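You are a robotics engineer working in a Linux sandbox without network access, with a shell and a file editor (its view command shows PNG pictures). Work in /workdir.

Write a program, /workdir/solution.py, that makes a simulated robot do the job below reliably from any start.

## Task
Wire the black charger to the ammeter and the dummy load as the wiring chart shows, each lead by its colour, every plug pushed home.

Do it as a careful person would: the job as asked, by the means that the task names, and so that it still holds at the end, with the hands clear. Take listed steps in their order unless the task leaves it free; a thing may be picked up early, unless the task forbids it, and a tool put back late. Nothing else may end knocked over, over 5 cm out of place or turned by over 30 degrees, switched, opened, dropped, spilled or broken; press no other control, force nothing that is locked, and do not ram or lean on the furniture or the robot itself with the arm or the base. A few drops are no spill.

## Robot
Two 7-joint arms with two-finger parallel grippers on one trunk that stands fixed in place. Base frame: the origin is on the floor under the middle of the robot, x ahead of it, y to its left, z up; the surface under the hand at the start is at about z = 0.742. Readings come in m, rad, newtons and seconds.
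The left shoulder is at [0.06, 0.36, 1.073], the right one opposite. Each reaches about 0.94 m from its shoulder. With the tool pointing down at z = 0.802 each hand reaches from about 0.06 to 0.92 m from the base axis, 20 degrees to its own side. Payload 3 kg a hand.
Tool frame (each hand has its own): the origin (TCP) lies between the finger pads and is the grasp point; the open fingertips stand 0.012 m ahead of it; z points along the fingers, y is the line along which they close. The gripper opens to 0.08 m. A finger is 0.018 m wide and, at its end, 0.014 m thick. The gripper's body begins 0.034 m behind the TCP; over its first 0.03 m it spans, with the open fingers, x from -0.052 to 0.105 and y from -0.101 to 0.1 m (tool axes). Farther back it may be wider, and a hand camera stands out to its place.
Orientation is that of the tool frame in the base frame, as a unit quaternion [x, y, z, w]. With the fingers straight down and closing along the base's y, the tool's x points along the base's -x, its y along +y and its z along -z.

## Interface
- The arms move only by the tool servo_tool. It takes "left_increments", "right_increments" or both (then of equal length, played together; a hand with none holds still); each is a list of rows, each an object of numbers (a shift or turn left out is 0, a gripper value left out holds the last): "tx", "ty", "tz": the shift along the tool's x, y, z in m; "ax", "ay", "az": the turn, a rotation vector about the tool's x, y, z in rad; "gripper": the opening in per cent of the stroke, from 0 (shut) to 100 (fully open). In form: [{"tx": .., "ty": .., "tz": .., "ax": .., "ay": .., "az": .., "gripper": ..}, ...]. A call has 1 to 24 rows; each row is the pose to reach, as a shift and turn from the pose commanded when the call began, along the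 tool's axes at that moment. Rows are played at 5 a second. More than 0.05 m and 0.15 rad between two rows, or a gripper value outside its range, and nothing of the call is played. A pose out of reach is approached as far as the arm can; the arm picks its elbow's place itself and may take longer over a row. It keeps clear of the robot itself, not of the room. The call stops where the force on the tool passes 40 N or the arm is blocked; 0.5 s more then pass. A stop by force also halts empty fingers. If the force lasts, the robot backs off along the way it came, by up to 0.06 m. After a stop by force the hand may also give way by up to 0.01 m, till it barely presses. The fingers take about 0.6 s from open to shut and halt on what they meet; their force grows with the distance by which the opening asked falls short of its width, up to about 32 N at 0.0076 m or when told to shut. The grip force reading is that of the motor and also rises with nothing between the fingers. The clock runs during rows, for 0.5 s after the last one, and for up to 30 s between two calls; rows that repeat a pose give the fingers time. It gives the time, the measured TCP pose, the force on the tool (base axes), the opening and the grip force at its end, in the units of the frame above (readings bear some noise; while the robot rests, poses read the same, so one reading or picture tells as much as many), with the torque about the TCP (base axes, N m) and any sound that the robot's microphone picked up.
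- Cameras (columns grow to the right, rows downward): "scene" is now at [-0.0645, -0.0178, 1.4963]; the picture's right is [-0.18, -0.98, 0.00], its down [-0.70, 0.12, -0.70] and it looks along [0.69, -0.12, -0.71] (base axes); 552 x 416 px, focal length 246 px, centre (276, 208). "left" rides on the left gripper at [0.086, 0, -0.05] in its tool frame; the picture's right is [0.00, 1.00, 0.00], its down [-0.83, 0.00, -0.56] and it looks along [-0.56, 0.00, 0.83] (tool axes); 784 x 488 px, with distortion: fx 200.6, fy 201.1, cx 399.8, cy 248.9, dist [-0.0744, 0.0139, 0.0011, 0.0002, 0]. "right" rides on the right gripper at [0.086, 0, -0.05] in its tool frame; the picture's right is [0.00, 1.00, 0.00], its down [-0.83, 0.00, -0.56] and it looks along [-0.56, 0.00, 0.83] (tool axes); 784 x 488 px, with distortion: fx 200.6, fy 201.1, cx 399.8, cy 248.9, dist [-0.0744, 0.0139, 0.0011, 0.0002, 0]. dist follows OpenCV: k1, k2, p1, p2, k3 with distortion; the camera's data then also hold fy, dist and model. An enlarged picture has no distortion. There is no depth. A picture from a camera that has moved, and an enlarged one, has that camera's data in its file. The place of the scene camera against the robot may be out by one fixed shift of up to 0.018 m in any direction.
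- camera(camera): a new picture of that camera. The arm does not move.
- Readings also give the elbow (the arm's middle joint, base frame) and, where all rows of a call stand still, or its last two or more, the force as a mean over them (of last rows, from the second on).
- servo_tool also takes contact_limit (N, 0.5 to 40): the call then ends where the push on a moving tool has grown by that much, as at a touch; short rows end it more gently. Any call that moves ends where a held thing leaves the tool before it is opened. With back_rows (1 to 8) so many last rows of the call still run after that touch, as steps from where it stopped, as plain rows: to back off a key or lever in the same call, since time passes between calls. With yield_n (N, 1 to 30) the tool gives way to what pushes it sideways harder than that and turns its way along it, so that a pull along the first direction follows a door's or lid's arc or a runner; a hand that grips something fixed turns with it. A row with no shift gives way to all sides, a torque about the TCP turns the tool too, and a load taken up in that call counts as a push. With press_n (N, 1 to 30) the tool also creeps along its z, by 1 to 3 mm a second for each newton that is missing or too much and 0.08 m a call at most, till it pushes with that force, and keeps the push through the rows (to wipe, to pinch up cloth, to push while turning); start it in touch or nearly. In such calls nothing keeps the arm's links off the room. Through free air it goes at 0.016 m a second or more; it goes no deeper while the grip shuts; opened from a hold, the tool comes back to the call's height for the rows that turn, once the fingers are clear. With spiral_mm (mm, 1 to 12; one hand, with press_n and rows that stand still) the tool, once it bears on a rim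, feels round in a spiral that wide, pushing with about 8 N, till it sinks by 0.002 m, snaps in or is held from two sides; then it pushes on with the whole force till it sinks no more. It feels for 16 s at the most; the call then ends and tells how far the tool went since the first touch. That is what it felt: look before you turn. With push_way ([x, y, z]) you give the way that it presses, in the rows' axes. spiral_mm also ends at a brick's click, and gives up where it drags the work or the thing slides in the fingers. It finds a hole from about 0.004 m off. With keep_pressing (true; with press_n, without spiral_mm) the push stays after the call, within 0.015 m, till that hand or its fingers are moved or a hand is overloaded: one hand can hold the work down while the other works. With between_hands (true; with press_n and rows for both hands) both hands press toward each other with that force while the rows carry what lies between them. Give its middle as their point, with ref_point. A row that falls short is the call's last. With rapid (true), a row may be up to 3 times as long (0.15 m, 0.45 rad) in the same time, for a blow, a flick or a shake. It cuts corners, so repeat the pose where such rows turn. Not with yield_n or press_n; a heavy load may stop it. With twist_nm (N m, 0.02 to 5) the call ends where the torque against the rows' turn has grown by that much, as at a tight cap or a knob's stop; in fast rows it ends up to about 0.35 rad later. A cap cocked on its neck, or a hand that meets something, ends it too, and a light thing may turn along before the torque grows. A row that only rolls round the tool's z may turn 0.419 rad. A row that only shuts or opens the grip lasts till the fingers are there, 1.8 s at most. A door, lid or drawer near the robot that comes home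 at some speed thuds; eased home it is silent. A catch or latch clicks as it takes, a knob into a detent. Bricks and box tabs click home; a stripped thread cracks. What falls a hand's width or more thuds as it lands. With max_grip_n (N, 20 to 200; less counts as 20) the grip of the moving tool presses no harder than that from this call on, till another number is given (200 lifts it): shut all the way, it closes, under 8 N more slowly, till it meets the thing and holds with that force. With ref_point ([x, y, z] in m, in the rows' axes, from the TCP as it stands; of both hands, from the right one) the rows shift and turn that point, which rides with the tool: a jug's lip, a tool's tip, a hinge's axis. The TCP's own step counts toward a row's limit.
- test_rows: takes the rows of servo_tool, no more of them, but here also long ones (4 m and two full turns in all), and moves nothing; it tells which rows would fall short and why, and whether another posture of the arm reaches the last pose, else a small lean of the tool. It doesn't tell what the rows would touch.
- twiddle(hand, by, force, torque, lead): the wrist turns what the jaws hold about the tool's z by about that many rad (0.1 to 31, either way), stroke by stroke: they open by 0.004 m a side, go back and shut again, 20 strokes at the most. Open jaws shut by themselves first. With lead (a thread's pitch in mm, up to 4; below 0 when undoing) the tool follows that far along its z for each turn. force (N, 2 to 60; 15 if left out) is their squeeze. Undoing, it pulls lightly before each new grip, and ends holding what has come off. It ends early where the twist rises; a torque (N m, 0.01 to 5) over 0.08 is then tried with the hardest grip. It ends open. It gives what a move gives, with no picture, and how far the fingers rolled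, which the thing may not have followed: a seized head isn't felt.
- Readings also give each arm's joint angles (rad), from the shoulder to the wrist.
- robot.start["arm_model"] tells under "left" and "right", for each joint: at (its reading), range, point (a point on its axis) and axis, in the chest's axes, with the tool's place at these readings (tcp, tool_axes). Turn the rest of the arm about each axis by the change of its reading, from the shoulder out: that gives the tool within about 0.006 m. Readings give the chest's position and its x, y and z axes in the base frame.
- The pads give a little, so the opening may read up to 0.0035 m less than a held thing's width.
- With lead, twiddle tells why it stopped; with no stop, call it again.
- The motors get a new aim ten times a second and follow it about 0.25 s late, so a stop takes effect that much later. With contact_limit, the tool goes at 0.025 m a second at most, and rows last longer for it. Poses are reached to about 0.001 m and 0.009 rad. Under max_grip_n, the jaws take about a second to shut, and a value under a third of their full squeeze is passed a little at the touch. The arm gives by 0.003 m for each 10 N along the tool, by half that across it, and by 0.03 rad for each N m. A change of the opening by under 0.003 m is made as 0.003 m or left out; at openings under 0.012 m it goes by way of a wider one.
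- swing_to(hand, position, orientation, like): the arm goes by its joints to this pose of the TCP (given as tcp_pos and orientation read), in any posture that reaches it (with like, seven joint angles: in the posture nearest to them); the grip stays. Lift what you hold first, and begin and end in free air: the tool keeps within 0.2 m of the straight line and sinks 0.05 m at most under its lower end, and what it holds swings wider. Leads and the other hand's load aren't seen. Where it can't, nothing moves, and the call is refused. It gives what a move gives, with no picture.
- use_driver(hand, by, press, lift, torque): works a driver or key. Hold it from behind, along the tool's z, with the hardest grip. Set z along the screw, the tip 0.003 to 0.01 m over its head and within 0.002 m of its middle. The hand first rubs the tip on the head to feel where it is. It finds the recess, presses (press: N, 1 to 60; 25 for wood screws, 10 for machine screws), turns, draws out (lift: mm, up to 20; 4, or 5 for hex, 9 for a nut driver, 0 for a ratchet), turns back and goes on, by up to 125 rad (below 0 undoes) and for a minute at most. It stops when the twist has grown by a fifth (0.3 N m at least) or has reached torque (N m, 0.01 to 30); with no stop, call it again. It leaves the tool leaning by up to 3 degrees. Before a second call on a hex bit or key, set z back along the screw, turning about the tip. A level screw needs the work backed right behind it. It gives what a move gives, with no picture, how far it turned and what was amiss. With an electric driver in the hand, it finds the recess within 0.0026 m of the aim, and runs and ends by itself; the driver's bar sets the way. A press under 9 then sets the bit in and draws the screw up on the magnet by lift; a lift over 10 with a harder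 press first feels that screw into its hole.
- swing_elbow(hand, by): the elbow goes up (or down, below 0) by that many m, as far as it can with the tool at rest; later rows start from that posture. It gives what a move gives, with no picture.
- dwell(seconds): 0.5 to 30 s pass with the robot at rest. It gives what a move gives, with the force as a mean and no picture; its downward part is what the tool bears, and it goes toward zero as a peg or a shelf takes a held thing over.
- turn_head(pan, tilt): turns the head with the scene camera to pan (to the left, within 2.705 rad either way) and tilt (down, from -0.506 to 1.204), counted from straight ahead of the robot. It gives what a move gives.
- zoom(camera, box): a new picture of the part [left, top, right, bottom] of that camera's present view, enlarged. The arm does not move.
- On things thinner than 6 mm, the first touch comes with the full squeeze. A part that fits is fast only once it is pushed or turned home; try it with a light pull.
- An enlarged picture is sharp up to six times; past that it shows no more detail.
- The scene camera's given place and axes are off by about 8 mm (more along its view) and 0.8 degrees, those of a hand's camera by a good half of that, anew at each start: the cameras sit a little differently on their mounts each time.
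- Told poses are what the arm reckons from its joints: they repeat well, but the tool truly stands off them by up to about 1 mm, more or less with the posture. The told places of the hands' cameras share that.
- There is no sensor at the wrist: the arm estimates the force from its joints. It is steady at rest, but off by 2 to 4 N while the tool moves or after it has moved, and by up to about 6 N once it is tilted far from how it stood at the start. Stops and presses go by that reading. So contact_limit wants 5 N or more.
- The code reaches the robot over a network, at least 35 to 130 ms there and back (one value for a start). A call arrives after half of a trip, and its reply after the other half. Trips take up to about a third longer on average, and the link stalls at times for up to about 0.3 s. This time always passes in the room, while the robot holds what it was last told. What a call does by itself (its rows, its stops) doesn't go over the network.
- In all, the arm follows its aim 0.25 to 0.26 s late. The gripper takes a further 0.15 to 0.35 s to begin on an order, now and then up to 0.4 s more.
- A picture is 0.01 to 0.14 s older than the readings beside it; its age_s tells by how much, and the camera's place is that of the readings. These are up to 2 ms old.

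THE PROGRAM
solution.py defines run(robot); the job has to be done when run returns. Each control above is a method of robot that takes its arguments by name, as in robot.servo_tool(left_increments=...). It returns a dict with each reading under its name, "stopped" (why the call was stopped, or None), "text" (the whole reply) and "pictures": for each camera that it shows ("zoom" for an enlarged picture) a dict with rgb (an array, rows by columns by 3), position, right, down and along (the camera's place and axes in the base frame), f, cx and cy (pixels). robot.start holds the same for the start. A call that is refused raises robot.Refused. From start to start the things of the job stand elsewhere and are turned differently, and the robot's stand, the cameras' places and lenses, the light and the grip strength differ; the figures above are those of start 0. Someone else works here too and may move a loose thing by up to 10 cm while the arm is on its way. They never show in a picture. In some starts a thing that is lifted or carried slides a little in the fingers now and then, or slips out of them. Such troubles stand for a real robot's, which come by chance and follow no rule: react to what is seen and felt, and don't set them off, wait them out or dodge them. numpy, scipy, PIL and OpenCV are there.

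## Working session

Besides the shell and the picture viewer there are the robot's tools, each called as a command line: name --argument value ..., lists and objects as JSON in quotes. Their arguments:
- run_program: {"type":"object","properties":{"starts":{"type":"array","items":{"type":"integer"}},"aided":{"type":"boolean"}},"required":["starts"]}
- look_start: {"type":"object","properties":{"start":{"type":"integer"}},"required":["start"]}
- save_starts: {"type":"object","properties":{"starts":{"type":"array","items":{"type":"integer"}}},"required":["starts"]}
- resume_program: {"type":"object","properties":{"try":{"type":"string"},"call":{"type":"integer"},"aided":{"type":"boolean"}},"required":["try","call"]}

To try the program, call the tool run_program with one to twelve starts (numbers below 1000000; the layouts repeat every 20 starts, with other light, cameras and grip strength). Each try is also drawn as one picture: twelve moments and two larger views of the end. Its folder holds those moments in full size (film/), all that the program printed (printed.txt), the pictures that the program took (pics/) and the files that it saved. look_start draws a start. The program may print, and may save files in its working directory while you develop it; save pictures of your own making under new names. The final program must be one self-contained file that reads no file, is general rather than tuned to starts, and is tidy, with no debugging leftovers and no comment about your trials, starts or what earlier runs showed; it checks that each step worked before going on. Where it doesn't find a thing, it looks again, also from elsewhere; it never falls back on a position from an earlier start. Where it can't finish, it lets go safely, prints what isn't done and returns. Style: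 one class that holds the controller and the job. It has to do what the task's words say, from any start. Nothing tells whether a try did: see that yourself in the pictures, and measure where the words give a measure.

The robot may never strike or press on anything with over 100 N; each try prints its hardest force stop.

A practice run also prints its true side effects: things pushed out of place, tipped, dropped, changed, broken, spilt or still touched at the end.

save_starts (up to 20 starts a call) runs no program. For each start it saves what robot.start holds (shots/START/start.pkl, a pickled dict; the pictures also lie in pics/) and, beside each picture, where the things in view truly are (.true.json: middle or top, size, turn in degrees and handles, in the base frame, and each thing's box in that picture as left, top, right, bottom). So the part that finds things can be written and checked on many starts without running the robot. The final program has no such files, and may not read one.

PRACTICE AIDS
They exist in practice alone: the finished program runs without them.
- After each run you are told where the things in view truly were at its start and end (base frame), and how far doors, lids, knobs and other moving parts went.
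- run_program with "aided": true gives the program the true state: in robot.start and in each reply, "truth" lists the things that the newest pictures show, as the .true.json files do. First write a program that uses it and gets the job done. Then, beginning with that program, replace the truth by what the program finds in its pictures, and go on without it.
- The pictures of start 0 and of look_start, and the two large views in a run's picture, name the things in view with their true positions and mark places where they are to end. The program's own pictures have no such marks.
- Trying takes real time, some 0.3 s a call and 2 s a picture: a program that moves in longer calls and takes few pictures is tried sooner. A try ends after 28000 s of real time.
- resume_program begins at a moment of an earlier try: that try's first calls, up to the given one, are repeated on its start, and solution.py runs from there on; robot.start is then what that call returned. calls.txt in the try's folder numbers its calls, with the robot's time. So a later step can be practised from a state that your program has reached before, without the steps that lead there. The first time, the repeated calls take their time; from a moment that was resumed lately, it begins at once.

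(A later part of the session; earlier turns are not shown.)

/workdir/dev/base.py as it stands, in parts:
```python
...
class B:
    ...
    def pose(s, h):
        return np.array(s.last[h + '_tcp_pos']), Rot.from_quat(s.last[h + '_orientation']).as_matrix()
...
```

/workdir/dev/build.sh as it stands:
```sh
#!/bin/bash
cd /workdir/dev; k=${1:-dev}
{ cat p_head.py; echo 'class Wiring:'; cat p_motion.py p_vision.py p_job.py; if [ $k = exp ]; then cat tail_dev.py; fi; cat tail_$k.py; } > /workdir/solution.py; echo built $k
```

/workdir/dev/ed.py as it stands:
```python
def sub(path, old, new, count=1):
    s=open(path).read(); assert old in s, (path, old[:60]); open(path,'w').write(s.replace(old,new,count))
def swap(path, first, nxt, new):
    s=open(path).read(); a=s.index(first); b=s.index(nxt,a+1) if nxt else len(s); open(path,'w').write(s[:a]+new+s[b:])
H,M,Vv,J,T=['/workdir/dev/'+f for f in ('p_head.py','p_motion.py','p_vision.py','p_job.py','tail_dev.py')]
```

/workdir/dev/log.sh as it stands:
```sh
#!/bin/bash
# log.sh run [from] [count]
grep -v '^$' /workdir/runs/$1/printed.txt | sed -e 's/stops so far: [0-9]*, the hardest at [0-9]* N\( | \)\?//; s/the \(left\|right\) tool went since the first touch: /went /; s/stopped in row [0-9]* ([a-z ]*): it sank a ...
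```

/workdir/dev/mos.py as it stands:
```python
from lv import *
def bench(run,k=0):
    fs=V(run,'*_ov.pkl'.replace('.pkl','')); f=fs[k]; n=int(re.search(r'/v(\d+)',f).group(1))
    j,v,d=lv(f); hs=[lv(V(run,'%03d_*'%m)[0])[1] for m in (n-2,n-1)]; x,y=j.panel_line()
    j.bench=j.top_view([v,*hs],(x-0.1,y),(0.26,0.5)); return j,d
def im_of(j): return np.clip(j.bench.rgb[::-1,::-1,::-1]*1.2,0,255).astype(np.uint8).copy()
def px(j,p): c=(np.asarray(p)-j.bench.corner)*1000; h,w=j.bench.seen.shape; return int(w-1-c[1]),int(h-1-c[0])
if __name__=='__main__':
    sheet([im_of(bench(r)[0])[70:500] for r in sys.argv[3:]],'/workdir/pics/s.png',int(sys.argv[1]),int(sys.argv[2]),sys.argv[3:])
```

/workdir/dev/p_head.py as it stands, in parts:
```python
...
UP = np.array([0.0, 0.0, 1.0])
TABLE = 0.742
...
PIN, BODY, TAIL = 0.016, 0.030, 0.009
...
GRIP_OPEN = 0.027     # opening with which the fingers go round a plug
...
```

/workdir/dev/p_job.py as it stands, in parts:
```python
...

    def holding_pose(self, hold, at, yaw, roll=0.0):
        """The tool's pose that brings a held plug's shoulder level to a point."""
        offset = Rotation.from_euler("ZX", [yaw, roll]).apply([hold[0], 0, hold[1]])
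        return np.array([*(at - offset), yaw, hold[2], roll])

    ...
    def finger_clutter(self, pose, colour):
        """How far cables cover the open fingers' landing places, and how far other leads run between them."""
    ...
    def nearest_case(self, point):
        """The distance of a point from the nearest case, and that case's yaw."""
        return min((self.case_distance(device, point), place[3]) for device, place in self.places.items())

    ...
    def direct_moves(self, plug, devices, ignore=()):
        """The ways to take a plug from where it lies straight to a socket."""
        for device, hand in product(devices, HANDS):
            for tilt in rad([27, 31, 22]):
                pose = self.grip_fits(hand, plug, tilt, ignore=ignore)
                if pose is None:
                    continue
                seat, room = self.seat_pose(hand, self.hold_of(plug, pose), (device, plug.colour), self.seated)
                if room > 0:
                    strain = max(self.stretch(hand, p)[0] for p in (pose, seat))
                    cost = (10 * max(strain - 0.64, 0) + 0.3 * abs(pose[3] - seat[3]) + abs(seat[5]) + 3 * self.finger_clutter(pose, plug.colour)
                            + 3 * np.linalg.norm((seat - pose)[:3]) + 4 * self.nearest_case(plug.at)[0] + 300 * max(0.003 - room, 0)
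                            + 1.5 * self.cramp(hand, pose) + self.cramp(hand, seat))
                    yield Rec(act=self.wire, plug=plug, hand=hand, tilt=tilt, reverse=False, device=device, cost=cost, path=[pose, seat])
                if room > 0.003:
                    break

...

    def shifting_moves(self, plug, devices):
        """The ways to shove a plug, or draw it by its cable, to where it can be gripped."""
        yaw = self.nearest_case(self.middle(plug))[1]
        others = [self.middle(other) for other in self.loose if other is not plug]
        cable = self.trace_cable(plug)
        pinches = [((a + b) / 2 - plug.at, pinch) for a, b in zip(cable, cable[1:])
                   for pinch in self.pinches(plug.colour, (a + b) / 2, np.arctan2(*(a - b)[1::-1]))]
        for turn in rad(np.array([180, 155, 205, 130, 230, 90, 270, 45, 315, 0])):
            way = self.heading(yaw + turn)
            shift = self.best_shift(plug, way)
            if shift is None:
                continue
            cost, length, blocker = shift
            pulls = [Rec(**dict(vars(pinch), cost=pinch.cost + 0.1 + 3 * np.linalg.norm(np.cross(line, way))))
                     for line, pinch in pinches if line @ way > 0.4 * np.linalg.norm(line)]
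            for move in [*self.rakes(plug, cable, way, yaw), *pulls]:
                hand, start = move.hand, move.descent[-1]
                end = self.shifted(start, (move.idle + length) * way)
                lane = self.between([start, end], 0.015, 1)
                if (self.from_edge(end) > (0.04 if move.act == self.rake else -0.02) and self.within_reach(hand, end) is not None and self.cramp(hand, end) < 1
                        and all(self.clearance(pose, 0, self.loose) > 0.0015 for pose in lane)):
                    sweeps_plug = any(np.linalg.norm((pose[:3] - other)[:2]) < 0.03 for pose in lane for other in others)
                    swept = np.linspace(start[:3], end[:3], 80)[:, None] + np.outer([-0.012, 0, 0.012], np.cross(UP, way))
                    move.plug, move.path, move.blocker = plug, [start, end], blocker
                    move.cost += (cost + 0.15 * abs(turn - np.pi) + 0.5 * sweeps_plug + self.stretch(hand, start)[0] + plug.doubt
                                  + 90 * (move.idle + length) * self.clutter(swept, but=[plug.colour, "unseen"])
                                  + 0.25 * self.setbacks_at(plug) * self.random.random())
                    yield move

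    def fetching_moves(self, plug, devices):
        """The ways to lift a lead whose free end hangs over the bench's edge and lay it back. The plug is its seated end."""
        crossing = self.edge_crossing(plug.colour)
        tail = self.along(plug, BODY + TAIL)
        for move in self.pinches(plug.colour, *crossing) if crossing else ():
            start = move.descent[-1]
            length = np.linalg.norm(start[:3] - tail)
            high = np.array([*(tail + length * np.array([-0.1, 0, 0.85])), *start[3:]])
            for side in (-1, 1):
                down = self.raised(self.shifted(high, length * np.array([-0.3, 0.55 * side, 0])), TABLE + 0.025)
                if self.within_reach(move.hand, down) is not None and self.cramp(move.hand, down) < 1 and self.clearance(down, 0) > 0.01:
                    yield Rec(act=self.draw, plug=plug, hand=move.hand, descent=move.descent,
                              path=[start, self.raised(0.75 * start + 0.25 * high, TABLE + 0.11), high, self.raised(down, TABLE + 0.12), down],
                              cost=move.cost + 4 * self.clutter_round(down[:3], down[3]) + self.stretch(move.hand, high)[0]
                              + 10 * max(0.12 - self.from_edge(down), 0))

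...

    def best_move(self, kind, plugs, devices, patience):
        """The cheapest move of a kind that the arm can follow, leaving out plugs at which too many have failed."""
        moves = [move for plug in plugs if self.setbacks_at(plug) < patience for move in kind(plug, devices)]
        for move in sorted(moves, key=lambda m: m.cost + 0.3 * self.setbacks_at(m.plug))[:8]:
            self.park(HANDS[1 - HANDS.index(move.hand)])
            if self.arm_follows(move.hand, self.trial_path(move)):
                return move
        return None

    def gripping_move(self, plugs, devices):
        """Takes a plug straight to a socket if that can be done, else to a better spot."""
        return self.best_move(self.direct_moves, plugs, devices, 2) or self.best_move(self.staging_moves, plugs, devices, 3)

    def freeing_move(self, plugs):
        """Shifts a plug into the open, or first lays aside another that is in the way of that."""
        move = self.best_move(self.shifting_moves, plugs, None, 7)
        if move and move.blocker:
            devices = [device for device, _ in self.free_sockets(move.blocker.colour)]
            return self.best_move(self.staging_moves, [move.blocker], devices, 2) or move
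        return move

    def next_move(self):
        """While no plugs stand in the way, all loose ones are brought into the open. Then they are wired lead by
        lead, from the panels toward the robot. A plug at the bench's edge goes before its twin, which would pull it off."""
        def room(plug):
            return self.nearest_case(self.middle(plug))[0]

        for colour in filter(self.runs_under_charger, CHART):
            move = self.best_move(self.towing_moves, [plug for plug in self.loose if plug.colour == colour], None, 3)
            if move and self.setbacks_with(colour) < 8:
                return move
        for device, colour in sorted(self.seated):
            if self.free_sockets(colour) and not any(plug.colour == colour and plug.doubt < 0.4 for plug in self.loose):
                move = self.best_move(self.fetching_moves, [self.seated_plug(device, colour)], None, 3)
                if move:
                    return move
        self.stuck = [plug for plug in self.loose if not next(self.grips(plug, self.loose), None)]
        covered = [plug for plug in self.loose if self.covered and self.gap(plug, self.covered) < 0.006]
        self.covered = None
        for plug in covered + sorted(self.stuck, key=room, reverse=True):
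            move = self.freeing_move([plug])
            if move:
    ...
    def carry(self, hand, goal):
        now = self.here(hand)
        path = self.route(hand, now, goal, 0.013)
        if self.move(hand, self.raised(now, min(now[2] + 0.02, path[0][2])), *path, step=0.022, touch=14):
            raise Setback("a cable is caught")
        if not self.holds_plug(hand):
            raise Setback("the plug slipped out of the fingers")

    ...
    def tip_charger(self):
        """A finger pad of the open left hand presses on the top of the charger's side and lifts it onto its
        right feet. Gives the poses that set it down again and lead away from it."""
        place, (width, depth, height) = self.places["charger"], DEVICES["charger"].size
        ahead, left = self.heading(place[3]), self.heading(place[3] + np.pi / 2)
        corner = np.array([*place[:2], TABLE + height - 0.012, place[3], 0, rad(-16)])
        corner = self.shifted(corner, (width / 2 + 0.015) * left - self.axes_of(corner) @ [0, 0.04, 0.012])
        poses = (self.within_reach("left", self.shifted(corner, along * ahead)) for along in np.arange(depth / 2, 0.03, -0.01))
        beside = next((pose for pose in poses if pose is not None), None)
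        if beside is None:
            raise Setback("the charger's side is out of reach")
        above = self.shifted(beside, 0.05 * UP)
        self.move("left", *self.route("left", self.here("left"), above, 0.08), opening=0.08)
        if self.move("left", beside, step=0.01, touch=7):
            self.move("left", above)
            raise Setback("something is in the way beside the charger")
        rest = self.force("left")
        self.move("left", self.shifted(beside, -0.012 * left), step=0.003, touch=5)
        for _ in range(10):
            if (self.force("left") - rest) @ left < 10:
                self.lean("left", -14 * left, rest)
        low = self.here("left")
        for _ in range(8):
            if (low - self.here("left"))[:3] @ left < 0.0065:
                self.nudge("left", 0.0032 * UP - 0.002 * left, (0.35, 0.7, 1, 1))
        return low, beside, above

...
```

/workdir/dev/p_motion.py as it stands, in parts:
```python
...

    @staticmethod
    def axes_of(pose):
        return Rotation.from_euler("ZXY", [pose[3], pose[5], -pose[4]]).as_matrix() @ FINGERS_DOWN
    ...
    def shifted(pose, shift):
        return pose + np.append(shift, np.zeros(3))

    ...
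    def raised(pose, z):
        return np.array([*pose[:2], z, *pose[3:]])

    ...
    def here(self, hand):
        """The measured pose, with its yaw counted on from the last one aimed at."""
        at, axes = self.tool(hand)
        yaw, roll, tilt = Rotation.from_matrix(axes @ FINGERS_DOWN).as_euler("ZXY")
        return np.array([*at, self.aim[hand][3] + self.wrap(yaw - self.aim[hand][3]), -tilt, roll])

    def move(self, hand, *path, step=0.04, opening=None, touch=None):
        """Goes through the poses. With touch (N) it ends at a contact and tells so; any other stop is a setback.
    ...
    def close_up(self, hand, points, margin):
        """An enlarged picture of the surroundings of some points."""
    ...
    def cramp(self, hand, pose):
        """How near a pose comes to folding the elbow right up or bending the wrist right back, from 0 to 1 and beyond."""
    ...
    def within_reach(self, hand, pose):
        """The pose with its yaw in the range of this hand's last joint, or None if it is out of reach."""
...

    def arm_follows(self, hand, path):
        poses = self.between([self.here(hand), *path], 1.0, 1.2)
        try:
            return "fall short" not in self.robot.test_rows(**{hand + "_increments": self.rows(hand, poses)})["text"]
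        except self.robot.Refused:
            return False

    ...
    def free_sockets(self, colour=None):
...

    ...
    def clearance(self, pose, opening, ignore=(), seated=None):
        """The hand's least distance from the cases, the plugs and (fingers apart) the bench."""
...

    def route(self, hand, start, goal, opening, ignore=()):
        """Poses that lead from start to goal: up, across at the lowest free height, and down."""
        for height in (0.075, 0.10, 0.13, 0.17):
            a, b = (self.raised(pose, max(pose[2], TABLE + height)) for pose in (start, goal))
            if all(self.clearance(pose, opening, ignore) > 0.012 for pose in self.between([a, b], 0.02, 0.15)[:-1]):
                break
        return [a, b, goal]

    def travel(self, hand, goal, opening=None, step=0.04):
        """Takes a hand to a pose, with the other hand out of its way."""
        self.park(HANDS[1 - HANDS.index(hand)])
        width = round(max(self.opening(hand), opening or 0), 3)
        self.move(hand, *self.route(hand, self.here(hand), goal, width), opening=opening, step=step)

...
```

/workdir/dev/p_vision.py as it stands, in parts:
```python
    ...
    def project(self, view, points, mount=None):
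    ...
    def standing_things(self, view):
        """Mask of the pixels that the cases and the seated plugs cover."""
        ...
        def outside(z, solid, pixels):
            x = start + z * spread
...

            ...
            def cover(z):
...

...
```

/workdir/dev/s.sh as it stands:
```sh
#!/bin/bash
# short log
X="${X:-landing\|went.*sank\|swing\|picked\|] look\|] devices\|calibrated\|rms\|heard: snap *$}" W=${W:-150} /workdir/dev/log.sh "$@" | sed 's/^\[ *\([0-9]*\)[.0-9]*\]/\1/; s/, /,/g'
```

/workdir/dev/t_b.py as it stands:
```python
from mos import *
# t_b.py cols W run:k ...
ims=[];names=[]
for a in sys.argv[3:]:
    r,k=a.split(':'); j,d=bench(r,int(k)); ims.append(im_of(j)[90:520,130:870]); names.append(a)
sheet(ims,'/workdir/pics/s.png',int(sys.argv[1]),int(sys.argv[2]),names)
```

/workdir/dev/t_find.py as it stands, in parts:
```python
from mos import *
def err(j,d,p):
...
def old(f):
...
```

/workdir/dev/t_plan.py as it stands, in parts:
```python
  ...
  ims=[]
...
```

```bash
cd /workdir/dev; python3 - <<'E'
from ed import *
sub(M,"def route(self, hand, start, goal, opening, ignore=()):","def route(self, start, goal, opening):")
sub(M,"self.clearance(pose, opening, ignore) > 0.012","self.clearance(pose, opening) > 0.012")
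sub(M,"self.route(hand, self.here(hand)","self.route(self.here(hand)")
sub(J,"self.route(hand, now,","self.route(now,")
sub(J,'self.route("left", self.here("left")','self.route(self.here("left")')
sub(J,"    def holding_pose(self, hold","    @staticmethod\n    def holding_pose(hold")
for n in ('shifting','fetching','towing'): sub(J,"def %s_moves(self, plug, devices):"%n,"def %s_moves(self, plug):"%n)
sub(J,"def best_move(self, kind, plugs, devices, patience):","def best_move(self, kind, plugs, patience, **wishes):")
sub(J,"kind(plug, devices)]","kind(plug, **wishes)]")
sub(J,"return self.best_move(self.direct_moves, plugs, devices, 2) or self.best_move(self.staging_moves, plugs, devices, 3)",
 "return (self.best_move(self.direct_moves, plugs, 2, devices=devices)\n                or self.best_move(self.staging_moves, plugs, 3, devices=devices))")
sub(J,"self.shifting_moves, plugs, None, 7)","self.shifting_moves, plugs, 7)")
sub(J,"[move.blocker], devices, 2)","[move.blocker], 2, devices=devices)")
sub(J,"plug.colour == colour], None, 3)","plug.colour == colour], 3)")
sub(J,"colour)], None, 3)","colour)], 3)")
E
./build.sh final; awk 'length>135 {print FILENAME":"FNR": "$0}' p_*.py
```

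```text
built final
p_job.py:18:         for hand, x, y in (("right", 0.36, 0.0), ("right", 0.46, -0.12), ("left", 0.36, 0.16), ("left", 0.48, 0.24), ("right", 0.28, 0.0)):
p_job.py:105:             misses = [(self.project(view, self.socket("charger", s.colour, place + z * spread)) - s.pixel) * s.metres / 0.0005 for s in seen]
p_job.py:124:         halves = [self.close_up(hand, [(x + dx, y + side * dy, TABLE) for dx, dy in ((-0.31, -0.03), (-0.31, 0.34), (0.07, 0.4))], 0.005)
p_job.py:202:         return pose if all(self.clearance(self.shifted(pose, UP * z), GRIP_OPEN, (plug, *ignore)) >= room for z in (0, 0.02, 0.04)) else None
p_job.py:256:                     cost = (10 * max(strain - 0.64, 0) + 0.3 * abs(pose[3] - seat[3]) + abs(seat[5]) + 3 * self.finger_clutter(pose, plug.colour)
p_job.py:259:                     yield Rec(act=self.wire, plug=plug, hand=hand, tilt=tilt, reverse=False, device=device, cost=cost, path=[pose, seat])
p_job.py:357:                 if (self.from_edge(end) > (0.04 if move.act == self.rake else -0.02) and self.within_reach(hand, end) is not None and self.cramp(hand, end) < 1
p_job.py:377:                 if self.within_reach(move.hand, down) is not None and self.cramp(move.hand, down) < 1 and self.clearance(down, 0) > 0.01:
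p_job.py:379:                               path=[start, self.raised(0.75 * start + 0.25 * high, TABLE + 0.11), high, self.raised(down, TABLE + 0.12), down],
p_job.py:455:         order = sorted(leads, key=lambda c: (min(p.doubt for p in leads[c]) > 0.35, len(self.free_sockets(c)), min(map(room, leads[c]))))
p_job.py:461:                     move = self.gripping_move(at_edge, devices) or self.gripping_move(leads[colour], devices) or self.freeing_move(leads[colour])
p_motion.py:199:         flanks = [block([-x, x], span(-0.101, 0.101, 21), [z]) for x, z in ((0.019, -0.044), (0.019, -0.054), (0.02, -0.064), (0.025, -0.08), (0.032, -0.1))]
p_motion.py:201:         camera = [block([x], span(-0.018, 0.018, 5), [z]) for x, z in ((0.1, -0.054), (0.106, -0.064), (0.088, -0.06), (0.075, -0.068))]
p_motion.py:203:         wrist = [np.stack([r * np.cos(angles), r * np.sin(angles), np.full(20, z)], 1) for r, z in ((0.046, -0.1), (0.05, -0.15), (0.06, -0.2))]
p_vision.py:219:             body, tail, pin, cable = (outside(z, solid, pixels) / scale for solid in (*solids, solids[1] * [1, 1.5, 1.5] - [TAIL + 0.002, 0, 0]))
p_vision.py:225:             shown, other = (cv2.GaussianBlur(layer, (0, 0), max(soft - 0.5, 0.3))[::stride, ::stride].reshape(-1)[keep] for layer in layers)
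p_vision.py:282:         seen &= cv2.remap(self.standing_things(views[0]), self.project(views[0], grid).astype(np.float32), None, cv2.INTER_NEAREST) == 0
p_vision.py:294:         return float(np.max([layer[cells[..., 0], cells[..., 1]] for name, layer in self.bench.cover.items() if name not in but], 0).mean())
p_vision.py:446:         for share, stray, gap in ((1, 1, 0.0005), (0.25, 0.15, 0.0004), (0.2, 0.08, 0.0003), (0.12, 0.04, 0.0002), (0.1, 0.02, 0.00015)):
p_vision.py:471:         outline = ring(back[0], [(a, b), (b, a), (0, a), (-b, a), (-a, b), (-a, 0), (-a, -b), (-b, -a), (0, -a), (b, -a), (a, -b), (a, 0), (a, b)])
p_vision.py:476:         at, axes, score = self.fit_edges(view, *self.held_plug(tool, hold + [0.001, 0.001, 0]), outline, [0.005, 0.003, 0.005, 0.04, 0, 0], tries=24000)
```

```bash
cd /workdir/dev; python3 - <<'E'
from ed import *
sub(J,'''("left", 0.36, 0.16), ("left", 0.48, 0.24), ("right", 0.28, 0.0)):''','''("left", 0.36, 0.16), ("left", 0.48, 0.24),
                           ("right", 0.28, 0.0)):''')
sub(J,''' * s.metres / 0.0005 for s in seen]''',''' * s.metres / 0.0005
                      for s in seen]''')
sub(J,'''        halves = [self.close_up(hand, [(x + dx, y + side * dy, TABLE) for dx, dy in ((-0.31, -0.03), (-0.31, 0.34), (0.07, 0.4))], 0.005)
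                  for side in (-1, 1)]''','''        corners = ((-0.31, -0.03), (-0.31, 0.34), (0.07, 0.4))
        halves = [self.close_up(hand, [(x + dx, y + side * dy, TABLE) for dx, dy in corners], 0.005) for side in (-1, 1)]''')
sub(J,'''        return pose if all(self.clearance(self.shifted(pose, UP * z), GRIP_OPEN, (plug, *ignore)) >= room for z in (0, 0.02, 0.04)) else None''',
'''        descent = (self.shifted(pose, UP * z) for z in (0, 0.02, 0.04))
        return pose if all(self.clearance(step, GRIP_OPEN, (plug, *ignore)) >= room for step in descent) else None''')
swap(J,'                    cost = (10 * max(strain','                if room > 0.003:','''                    cost = (10 * max(strain - 0.64, 0) + 1.5 * self.cramp(hand, pose) + self.cramp(hand, seat)
                            + 0.3 * abs(pose[3] - seat[3]) + abs(seat[5]) + 3 * np.linalg.norm((seat - pose)[:3])
                            + 3 * self.finger_clutter(pose, plug.colour) + 4 * self.nearest_case(plug.at)[0] + 300 * max(0.003 - room, 0))
                    yield Rec(act=self.wire, plug=plug, hand=hand, tilt=tilt, reverse=False, device=device,
                              path=[pose, seat], cost=cost)
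''')
sub(J,''' else -0.02) and self.within_reach(hand, end) is not None and self.cramp(hand, end) < 1
''',''' else -0.02) and self.at_ease(hand, end)
''')
sub(J,'''if self.within_reach(move.hand, down) is not None and self.cramp(move.hand, down) < 1 and self.clearance(down, 0) > 0.01:''',
'''if self.at_ease(move.hand, down) and self.clearance(down, 0) > 0.01:''')
sub(M,'''    def arm_follows(''','''    def at_ease(self, hand, pose):
        return self.within_reach(hand, pose) is not None and self.cramp(hand, pose) < 1

    def arm_follows(''')
sub(J,'''                    yield Rec(act=self.draw, plug=plug, hand=move.hand, descent=move.descent,
                              path=[start, self.raised(0.75 * start + 0.25 * high, TABLE + 0.11), high, self.raised(down, TABLE + 0.12), down],
''','''                    path = [start, self.raised(0.75 * start + 0.25 * high, TABLE + 0.11), high, self.raised(down, TABLE + 0.12), down]
                    yield Rec(act=self.draw, plug=plug, hand=move.hand, descent=move.descent, path=path,
''')
sub(J,'''> 0.35, len(self.free_sockets(c)), min(map(room, leads[c]))))''','''> 0.35, len(self.free_sockets(c)),
                                             min(map(room, leads[c]))))''')
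sub(J,'''move = self.gripping_move(at_edge, devices) or self.gripping_move(leads[colour], devices) or self.freeing_move(leads[colour])''',
'''move = (self.gripping_move(at_edge, devices) or self.gripping_move(leads[colour], devices)
                            or self.freeing_move(leads[colour]))''')
sub(M,'''[z]) for x, z in ((0.019, -0.044)''','''[z])
                  for x, z in ((0.019, -0.044)''')
sub(M,'''[z]) for x, z in ((0.1, -0.054)''','''[z])
                  for x, z in ((0.1, -0.054)''')
sub(M,''' 1) for r, z in ((0.046''',''' 1)
                 for r, z in ((0.046''')
sub(Vv,'''            body, tail, pin, cable = (outside(z, solid, pixels) / scale for solid in (*solids, solids[1] * [1, 1.5, 1.5] - [TAIL + 0.002, 0, 0]))''',
'''            stub = solids[1] * [1, 1.5, 1.5] - [TAIL + 0.002, 0, 0]
            body, tail, pin, cable = (outside(z, solid, pixels) / scale for solid in (*solids, stub))''')
sub(Vv,'''.reshape(-1)[keep] for layer in layers)''','''.reshape(-1)[keep]
                            for layer in layers)''')
sub(Vv,'''        seen &= cv2.remap(self.standing_things(views[0]), self.project(views[0], grid).astype(np.float32), None, cv2.INTER_NEAREST) == 0''',
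'''        pixels = self.project(views[0], grid).astype(np.float32)
        seen &= cv2.remap(self.standing_things(views[0]), pixels, None, cv2.INTER_NEAREST) == 0''')
sub(Vv,'''        return float(np.max([layer[cells[..., 0], cells[..., 1]] for name, layer in self.bench.cover.items() if name not in but], 0).mean())''',
'''        layers = [layer[cells[..., 0], cells[..., 1]] for name, layer in self.bench.cover.items() if name not in but]
        return float(np.max(layers, 0).mean())''')
sub(Vv,'''(0.2, 0.08, 0.0003), (0.12, 0.04, 0.0002), (0.1, 0.02, 0.00015)):''','''(0.2, 0.08, 0.0003), (0.12, 0.04, 0.0002),
                                  (0.1, 0.02, 0.00015)):''')
sub(Vv,'''(-a, b), (-a, 0), (-a, -b), (-b, -a), (0, -a), (b, -a), (a, -b), (a, 0), (a, b)])''','''(-a, b), (-a, 0),
                                 (-a, -b), (-b, -a), (0, -a), (b, -a), (a, -b), (a, 0), (a, b)])''')
sub(Vv,'''outline, [0.005, 0.003, 0.005, 0.04, 0, 0], tries=24000)''','''outline,
                                         [0.005, 0.003, 0.005, 0.04, 0, 0], tries=24000)''')
E
./build.sh dev; python3 t_plan.py 027_start16:{1,3,20} 027_start18:{0,8,9} | cut -c1-260
```

```text
built dev
027_start16:1 stuck [] obs [] tow yellow r  c5.35 [[0.538, 0.027, 61.0, 8.0, 0.0], [0.509, -0.437, 70.0, 8.0, 0.0], [0.549, -0.217, 70.0, 8.0, 0.0]] 0.3s
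027_start16:3 stuck [('b', 0.032)] obs [] draw black r  c1.51 [[0.654, -0.241, 49.0, 25.0, 0.0], [0.576, -0.333, 49.0, 25.0, 0.0]] 1.0s
027_start16:20 stuck [] obs [] draw red r  c1.51 [[0.432, -0.191, 50.0, 8.0, 0.0], [0.432, -0.251, 50.0, 8.0, 0.0]] 2.1s
027_start18:0 stuck [('y', 0.08), ('b', 0.098)] obs [] relay black l  c0.26 [[0.412, -0.194, -86.0, 8.0, 0.0], [0.406, -0.123, -136.0, 8.0, 0.0]] 1.1s
027_start18:8 stuck [] obs [] relay red l  c0.44 [[0.282, -0.178, -108.0, 8.0, 0.0], [0.323, -0.119, -158.0, 8.0, 0.0]] 0.4s
027_start18:9 stuck [] obs [] draw red l  c1.07 [[0.284, 0.07, -171.0, 8.0, 0.0], [0.343, 0.08, -171.0, 8.0, 0.0], [0.518, 0.109, -171.0, 8.0, 0.0], [0.439, 0.255, -171.0, 8.0, 0.0], [0.439, 0.255, -171.0, 8.0, 0.0]] 0.0s
```

run_program --starts '[1,8,9]' --aided true

```text
start 1: the program ran to its end; ended at 733 s after 347 calls; force stops 0; side effects: none; picture: runs/031_start1/film.png
truly, at the start (base frame, m): red test lead middle [0.475, -0.313, 0.744]; red banana plug middle [0.482, -0.163, 0.748], turned -92.0 degrees; red banana plug middle [0.527, -0.172, 0.748], turned -70.0 degrees; black test lead middle [0.52, -0.341, 0.745]; black banana plug middle [0.582, -0.205, 0.748], turned -39.0 degrees; black banana plug middle [0.621, -0.23, 0.748], turned -105.0 degrees; yellow test lead middle [0.579, 0.077, 0.744]; yellow banana plug middle [0.572, -0.073, 0.748], turned -83.0 degrees; yellow banana plug middle [0.618, -0.068, 0.748], turned -84.0 degrees; green test lead middle [0.421, 0.141, 0.742]; green banana plug middle [0.447, -0.007, 0.748], turned -65.0 degrees; green banana plug middle [0.491, 0.008, 0.748], turned -2.0 degrees; nut spinner middle [0.6, 0.312, 0.757], turned 0.0 degrees; brown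 return box left front ear middle [0.507, -0.5, 0.741], turned to -0.0 degrees (shut 90.0, open 0.0); brown return box left side middle [0.576, -0.499, 0.741], turned to 0.0 degrees (shut 90.0, open 0.0); tested charger middle [0.825, 0.115, 0.786], turned -83.0 degrees
truly, at the end (base frame, m): red test lead middle [0.56, -0.027, 0.759]; red banana plug middle [0.692, -0.051, 0.784], turned 151.0 degrees; red banana plug middle [0.693, 0.054, 0.783], turned -176.0 degrees; black test lead middle [0.589, -0.106, 0.759]; black banana plug middle [0.688, 0.098, 0.784], turned 105.0 degrees; black banana plug middle [0.693, -0.294, 0.784], turned 98.0 degrees; yellow test lead middle [0.562, -0.13, 0.758]; yellow banana plug middle [0.692, -0.099, 0.784], turned 73.0 degrees; yellow banana plug middle [0.693, -0.206, 0.784], turned -91.0 degrees; green test lead middle [0.584, -0.059, 0.765]; green banana plug middle [0.693, -0.25, 0.784], turned 123.0 degrees; green banana plug middle [0.682, 0.141, 0.784], turned 100.0 degrees; brown return box inner wall middle [0.463, -0.6, 0.741], turned to 0.0 degrees (shut 90.0, open 0.0); brown return box left front ear middle [0.507, -0.5, 0.741], turned to -0.0 degrees (shut 90.0, open 0.0); brown return box wall top middle [0.485, -0.6, 0.741], turned to -0.0 degrees (shut 90.0, open 0.0); brown return box front wall middle [0.508, -0.6, 0.741], turned to -0.0 degrees (shut 90.0, open 0.0)
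truly, parts that move: brown return box left front ear turns from 90 (shut) to 0 (open) degrees: -0 at the start, -0 to -0 on the way, -0 at the end; brown return box left side turns from 90 (shut) to 0 (open) degrees: 0 at the start, 0 to 0 on the way, 0 at the end; brown return box left back ear turns from 90 (shut) to 0 (open) degrees: 0 at the start, 0 to 0 on the way, 0 at the end; brown return box left lid wing turns from 90 (shut) to 0 (open) degrees: 0 at the start, 0 to 0 on the way, 0 at the end; brown return box inner wall turns from 90 (shut) to 0 (open) degrees: 0 at the start, 0 to 0 on the way, 0 at the end; brown return box wall top turns from 90 (shut) to 0 (open) degrees: -0 at the start, -0 to -0 on the way, -0 at the end; brown return box front wall turns from 90 (shut) to 0 (open) degrees: -0 at the start, -0 to -0 on the way, -0 at the end





















































































































































































































































































































































































































































































































































































































































































































































































































































































































































































































































































































































































































































































































































































































































































































































































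










































































































































































































































































































































































































































































































































































































































































































































































































































































































































































































end

start 8: the program ran to its end; ended at 833 s after 374 calls; force stops 0; side effects: kb driver was pushed out of place; picture: runs/031_start8/film.png
truly, at the start (base frame, m): red test lead middle [0.405, -0.127, 0.744]; red banana plug middle [0.392, 0.023, 0.748], turned -93.0 degrees; red banana plug middle [0.438, 0.02, 0.748], turned -95.0 degrees; black test lead middle [0.59, -0.233, 0.744]; black banana plug middle [0.509, -0.106, 0.748], turned -72.0 degrees; black banana plug middle [0.551, -0.088, 0.748], turned -74.0 degrees; yellow test lead middle [0.62, 0.238, 0.744]; yellow banana plug middle [0.508, 0.138, 0.748], turned -129.0 degrees; yellow banana plug middle [0.544, 0.109, 0.748], turned -130.0 degrees; green test lead middle [0.497, 0.397, 0.744]; green banana plug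 middle [0.498, 0.247, 0.748], turned -88.0 degrees; green banana plug middle [0.544, 0.254, 0.748], turned -84.0 degrees; tested charger middle [0.725, 0.246, 0.786], turned -86.0 degrees; nut spinner middle [0.556, 0.452, 0.758], turned 1.0 degrees; brown return box left side middle [0.526, -0.349, 0.741], turned to 0.0 degrees (shut 90.0, open 0.0); brown return box left back ear middle [0.593, -0.35, 0.741], turned to 0.0 degrees (shut 90.0, open 0.0)
truly, at the end (base frame, m): red test lead middle [0.473, 0.133, 0.76]; red banana plug middle [0.59, 0.186, 0.784], turned 89.0 degrees; red banana plug middle [0.643, 0.099, 0.784], turned -88.0 degrees; black test lead middle [0.544, 0.038, 0.761]; black banana plug middle [0.643, -0.144, 0.784], turned -104.0 degrees; black banana plug middle [0.587, 0.23, 0.784], turned 98.0 degrees; yellow test lead middle [0.547, -0.02, 0.755]; yellow banana plug middle [0.642, -0.056, 0.784], turned 170.0 degrees; yellow banana plug middle [0.643, 0.051, 0.784], turned -85.0 degrees; green test lead middle [0.546, 0.11, 0.76]; green banana plug middle [0.643, -0.1, 0.784], turned 89.0 degrees; green banana plug middle [0.584, 0.274, 0.784], turned -124.0 degrees; brown return box inner wall middle [0.413, -0.45, 0.741], turned to 0.0 degrees (shut 90.0, open 0.0); brown return box right front ear middle [0.457, -0.55, 0.741], turned to -0.0 degrees (shut 90.0, open 0.0); brown return box wall top middle [0.435, -0.45, 0.741], turned to 0.0 degrees (shut 90.0, open 0.0); blue bus bar middle [0.48, 0.555, 0.755], turned 93.0 degrees
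truly, parts that move: brown return box left side turns from 90 (shut) to 0 (open) degrees: 0 at the start, 0 to 0 on the way, -0 at the end; brown return box left back ear turns from 90 (shut) to 0 (open) degrees: 0 at the start, 0 to 0 on the way, 0 at the end; brown return box inner wall turns from 90 (shut) to 0 (open) degrees: 0 at the start, 0 to 0 on the way, 0 at the end; brown return box wall top turns from 90 (shut) to 0 (open) degrees: -0 at the start, -0 to -0 on the way, 0 at the end; brown return box right front ear turns from 90 (shut) to 0 (open) degrees: -0 at the start, -0 to -0 on the way, -0 at the end; brown return box front wall turns from 90 (shut) to 0 (open) degrees: -0 at the start, -0 to -0 on the way, -0 at the end; brown return box left front ear turns from 90 (shut) to 0 (open) degrees: -0 at the start, -0 to -0 on the way, -0 at the end; brown return box left lid wing turns from 90 (shut) to 0 (open) degrees: 0 at the start, 0 to 0 on the way, 0 at the end





















































































































































































































































































































































































































































































































































































































































































































































































































































































































































































































































































































































































































































































































































































































































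










































































































































































































































































































































































































































































































































































































































































































































































































































































































































































































































































































































end

start 9: the program ran to its end; ended at 932 s after 436 calls; force stops 1, the hardest at 88 N; side effects: none; picture: runs/031_start9/film.png
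truly, at the start (base frame, m): red test lead middle [0.435, -0.178, 0.743]; red banana plug middle [0.448, -0.028, 0.748], turned -113.0 degrees; red banana plug middle [0.493, -0.039, 0.748], turned -106.0 degrees; black test lead middle [0.577, -0.104, 0.744]; black banana plug middle [0.633, 0.036, 0.748], turned -120.0 degrees; black banana plug middle [0.673, 0.013, 0.748], turned -121.0 degrees; yellow test lead middle [0.604, 0.339, 0.744]; yellow banana plug middle [0.613, 0.189, 0.748], turned -77.0 degrees; yellow banana plug middle [0.658, 0.199, 0.748], turned -78.0 degrees; green test lead middle [0.53, 0.235, 0.744]; green banana plug middle [0.519, 0.085, 0.748], turned -85.0 degrees; green banana plug middle [0.564, 0.089, 0.748], turned -86.0 degrees; nut spinner middle [0.6, 0.512, 0.757], turned 0.0 degrees; tested charger middle [0.824, 0.329, 0.786], turned -81.0 degrees; brown return box left side middle [0.576, -0.299, 0.741], turned to 0.0 degrees (shut 90.0, open 0.0); brown return box left back ear middle [0.643, -0.3, 0.741], turned to 0.0 degrees (shut 90.0, open 0.0)
truly, at the end (base frame, m): red test lead middle [0.558, 0.211, 0.76]; red banana plug middle [0.692, 0.149, 0.784], turned -101.0 degrees; red banana plug middle [0.694, 0.263, 0.784], turned 95.0 degrees; black test lead middle [0.589, 0.102, 0.761]; black banana plug middle [0.687, 0.306, 0.784], turned -129.0 degrees; black banana plug middle [0.693, -0.094, 0.784], turned -168.0 degrees; yellow test lead middle [0.572, 0.092, 0.759]; yellow banana plug middle [0.693, 0.101, 0.784], turned 56.0 degrees; yellow banana plug middle [0.693, -0.006, 0.784], turned 89.0 degrees; green test lead middle [0.389, 0.374, 0.727]; green banana plug middle [0.515, 0.307, 0.748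], turned 45.0 degrees; green banana plug middle [0.522, 0.319, 0.748], turned 124.0 degrees; brown return box inner wall middle [0.462, -0.416, 0.741], turned to 0.0 degrees (shut 90.0, open 0.0); brown return box right front ear middle [0.51, -0.514, 0.742], turned to 0.0 degrees (shut 90.0, open 0.0); brown return box wall top middle [0.484, -0.415, 0.741], turned to 0.0 degrees (shut 90.0, open 0.0); brown return box front wall middle [0.506, -0.414, 0.741], turned to -0.0 degrees (shut 90.0, open 0.0)
truly, parts that move: brown return box left side turns from 90 (shut) to 0 (open) degrees: 0 at the start, 0 to 0 on the way, 0 at the end; brown return box left back ear turns from 90 (shut) to 0 (open) degrees: 0 at the start, 0 to 0 on the way, 0 at the end; brown return box left front ear turns from 90 (shut) to 0 (open) degrees: -0 at the start, -0 to -0 on the way, 0 at the end; brown return box left lid wing turns from 90 (shut) to 0 (open) degrees: 0 at the start, 0 to 0 on the way, 0 at the end; brown return box right front ear turns from 90 (shut) to 0 (open) degrees: -0 at the start, -0 to -0 on the way, 0 at the end; brown return box inner wall turns from 90 (shut) to 0 (open) degrees: 0 at the start, 0 to 0 on the way, 0 at the end; brown return box wall top turns from 90 (shut) to 0 (open) degrees: -0 at the start, -0 to -0 on the way, 0 at the end; brown return box front wall turns from 90 (shut) to 0 (open) degrees: -0 at the start, -0 to -0 on the way, -0 at the end
























































































































































































































































































































































































































































































































































































































































































































































































































































































































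







































































































































































































































































































































































































































































































































































































































































































































































































































































































































































































































































































































































































































































































































































































































































































































































































































































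end
```

```bash
cd /workdir; export X='landing\|went.*sank\|swing\|picked\|] devices\|calibrated\|rms\|heard: snap *|* *@\|INSERT True\| hold \|] look'; for r in 1 8 9; do W=170 dev/s.sh 031_start$r | head -52; done
```

```text
51 MOVE relay yellow left c0.21 [[0.572,-0.068,-83,8,0],[0.518,-0.091,-66,8,0]] v16 stuck yb 9s
103 MOVE rake yellow right c0.68 [[0.638,-0.057,0,12,0],[0.6,-0.057,0,12,0]] v21 stuck yb 8s
127 MOVE draw black right c0.91 [[0.546,-0.348,58,8,0],[0.527,-0.371,58,8,0]] v25 stuck b 4s
140 WIDTH 0.0023 29.6 [ 0.5457 -0.3479 0.7561]
157 MOVE wire black right load c0.95 [[0.6,-0.263,56,27,0],[0.684,-0.295,0,27,0]] v29 stuck 4s
203 MOVE wire black right charger c1.73 [[0.577,-0.215,61,27,0],[0.677,0.096,7,27,0]] v35 stuck 4s
272 MOVE wire yellow left ammeter c2.04 [[0.518,-0.086,-71,27,0],[0.683,-0.1,0,27,0]] v42 stuck 14s
324 MOVE wire yellow left load c3.45 [[0.584,-0.058,-102,27,0],[0.683,-0.205,0,27,-6]] v48 stuck 3s
Trying again: other leads lie over the yellow plug
338 MOVE draw yellow left c1.33 [[0.545,0.068,-15,8,0],[0.506,0.113,-15,8,0]] v53 stuck 5s
352 WIDTH 0.0023 29.9 [0.5452 0.0677 0.756 ]
376 MOVE wire yellow left load c2.41 [[0.581,0.008,-66,27,0],[0.683,-0.205,0,27,-6]] v57 stuck 4s
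445 MOVE wire red right ammeter c2.17 [[0.48,-0.176,79,27,0],[0.683,-0.052,0,27,0]] v63 stuck 6s
500 MOVE wire red right charger c2.45 [[0.555,-0.166,64,27,0],[0.683,0.052,7,27,0]] v69 stuck 2s
576 MOVE draw green left c1.01 [[0.472,0.064,-72,8,0],[0.472,0.109,-72,8,0]] v76 stuck 13s
586 WIDTH 0.0021 30.2 [0.4721 0.0638 0.7557]
606 MOVE wire green left charger c2.50 [[0.486,0.062,-74,27,0],[0.671,0.139,7,27,0]] v80 stuck 2s
670 MOVE wire green right load c2.43 [[0.469,-0.009,-55,27,0],[0.683,-0.251,0,27,0]] v86 stuck 5s
732 END seated 8
end
50 MOVE tow yellow right c5.08 [[0.51,0.14,52,8,0],[0.459,-0.35,70,8,0],[0.499,-0.13,70,8,0]] v16 stuck 6s
157 MOVE rake green left c0.56 [[0.518,0.261,4,12,0],[0.45,0.256,4,12,0]] v21 stuck ygg 9s
182 MOVE rake yellow left c0.72 [[0.587,0.097,-0,20,0],[0.562,0.068,-0,20,0]] v25 stuck yg 4s
210 MOVE rake green left c0.73 [[0.555,0.297,4,20,0],[0.477,0.254,4,20,0]] v29 stuck g 4s
255 MOVE wire yellow right ammeter c0.82 [[0.556,0.045,-45,27,0],[0.632,0.051,-0,27,0]] v33 stuck 7s
311 MOVE wire yellow left load c2.22 [[0.463,-0.173,-144,27,0],[0.632,-0.056,0,27,0]] v39 stuck 7s
378 MOVE wire black right load c3.57 [[0.518,-0.114,122,27,0],[0.633,-0.144,0,27,0]] v45 stuck 7s
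443 MOVE relay black left c2.28 [[0.551,-0.085,-68,25,0],[0.511,-0.153,-114,25,0]] v51 stuck 6s
498 MOVE wire black right charger c2.56 [[0.504,-0.161,68,27,0],[0.576,0.229,4,27,0]] v56 stuck 7s
571 MOVE wire green left charger c1.85 [[0.469,0.233,-91,27,0],[0.572,0.273,4,27,0]] v63 stuck 7s
625 MOVE wire green left load c2.89 [[0.426,0.246,-94,27,0],[0.633,-0.1,0,27,0]] v70 stuck 4s
702 MOVE wire red right charger c3.08 [[0.391,0.012,87,27,0],[0.579,0.185,4,27,0]] v76 stuck 5s
765 MOVE wire red right ammeter c3.11 [[0.439,0.009,89,31,0],[0.632,0.096,-0,31,12]] v82 stuck 1s
832 END seated 8
end
43 MOVE rake yellow left c1.03 [[0.636,0.193,-0,12,0],[0.562,0.229,-0,12,0]] v16 stuck yybb 4s
81 MOVE draw black right c1.25 [[0.579,-0.047,56,8,0],[0.483,-0.162,56,8,0]] v20 stuck ybb 7s
91 WIDTH 0.0023 35.1 [ 0.5791 -0.0471 0.7551]
122 MOVE rake yellow left c0.73 [[0.677,0.221,-0,27,0],[0.615,0.193,-0,27,0]] v24 stuck yb 7s
165 MOVE rake black right c1.07 [[0.652,-0.043,0,12,0],[0.543,-0.044,0,12,0]] v28 stuck b 14s
173 * TOUCH row 6 @reach_down
192 MOVE rake black right c0.85 [[0.649,-0.009,0,12,0],[0.615,0.007,0,12,0]] v32 stuck b 5s
221 MOVE wire black right load c1.27 [[0.598,0.01,84,27,0],[0.683,-0.093,0,27,0]] v36 stuck 4s
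277 MOVE wire black left charger c2.08 [[0.53,-0.085,46,27,0],[0.676,0.305,9,27,0]] v42 stuck 9s
337 MOVE wire yellow left ammeter c2.47 [[0.554,0.203,-87,27,0],[0.682,0.102,-0,27,0]] v49 stuck 4s
Trying again: other leads lie over the yellow plug
352 MOVE rake yellow left c1.46 [[0.569,0.227,-0,12,0],[0.465,0.228,-0,12,0]] v54 stuck 4s
382 MOVE wire yellow left ammeter c3.11 [[0.469,0.196,-83,27,0],[0.682,0.102,-0,27,0]] v58 stuck 4s
433 SHORT at [ 0.65 0.103 0.88 -0.557 26.821 0.133] goal [ 0.652 0.102 0.942 -0.558 26.238 0.13 ] [0.595,0.759,-0.11,1.426,2.854,-0.571,-2.41] ['let_go','lift
433 LOW after lift [0.6504 0.1026 0.8799] [ 0. 0. -0.2]
448 MOVE wire yellow left load c2.26 [[0.603,0.207,-107,22,0],[0.683,-0.005,0,22,0]] v64 stuck 3s
510 MOVE wire green left load c4.17 [[0.519,0.1,-64,27,0],[0.682,-0.049,0,27,0]] v70 stuck 4s
525 * stopped in row 1 (left hand): the force on the tool passed its limit at 88 N 
527 WIDTH 0.002 35.3 [0.523 0.0976 0.7704]
Trying again: the fingers didn't close on the green plug
549 MOVE wire green right load c3.65 [[0.549,0.124,-36,27,0],[0.682,-0.049,0,27,0]] v75 stuck 5s
Trying again: other leads lie over the green plug
566 MOVE draw green left c1.36 [[0.485,0.185,-56,8,0],[0.408,0.278,-56,8,0]] v80 stuck 8s
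576 WIDTH 0.0039 34.8 [0.485 0.1848 0.7556]
603 MOVE wire red right ammeter c3.13 [[0.447,-0.035,75,27,0],[0.683,0.15,-0,27,0]] v84 stuck 8s
634 SHORT at [ 0.594 0.113 0.851 11.444 27.201 -0.052] goal [ 0.623 0.151 0.856 -0.455 27. 0. ] [2.857,-1.723,-1.571,1.772,-2.176,1.468,1.302] ['work','wire',
Trying again: the right arm fell short of its aim
640 * TOUCH row 24 @recover
671 MOVE wire red left ammeter c1.54 [[0.483,0.055,13,27,0],[0.683,0.15,-0,27,0]] v89 stuck 7s
725 MOVE wire red left charger c2.24 [[0.487,-0.036,3,27,0],[0.683,0.264,9,27,-12]] v95 stuck 2s
788 MOVE rake green left c1.00 [[0.429,0.214,-0,12,0],[0.472,0.256,-0,12,0]] v102 stuck 3s
816 MOVE rake green left c1.02 [[0.467,0.242,9,12,0],[0.493,0.278,9,12,0]] v106 stuck 4s
849 MOVE rake green left c1.25 [[0.478,0.275,9,12,0],[0.466,0.353,9,12,0]] v110 stuck 3s
860 * TOUCH row 6 @reach_down
863 * TOUCH row 2 @rake
880 MOVE wire green left charger c3.12 [[0.509,0.315,-26,22,0],[0.671,0.349,9,22,0]] v114 stuck 1s
Trying again: no green plug lies where one seemed to be
889 MOVE wire green left charger c3.12 [[0.509,0.315,-25,22,0],[0.671,0.349,9,22,0]] v119 stuck 1s
Trying again: no green plug lies where one seemed to be
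899 no move v124
903 no move v128
908 no move v132
913 no move v136
918 no move v140
922 no move v144
926 no move v148
Not done: the green lead isn't plugged into the charger.
Not done: the green lead isn't plugged into the load.
931 END seated 6
end
```

```bash
cd /workdir/dev; sed -i 's/im_of(j)\[90:520,130:870\]/im_of(j)[60:520,0:870]/' t_b.py; python3 t_b.py 3 640 031_start8:{0,1,2,3,4,5,9,10,11}
```

```text
(no output)
```

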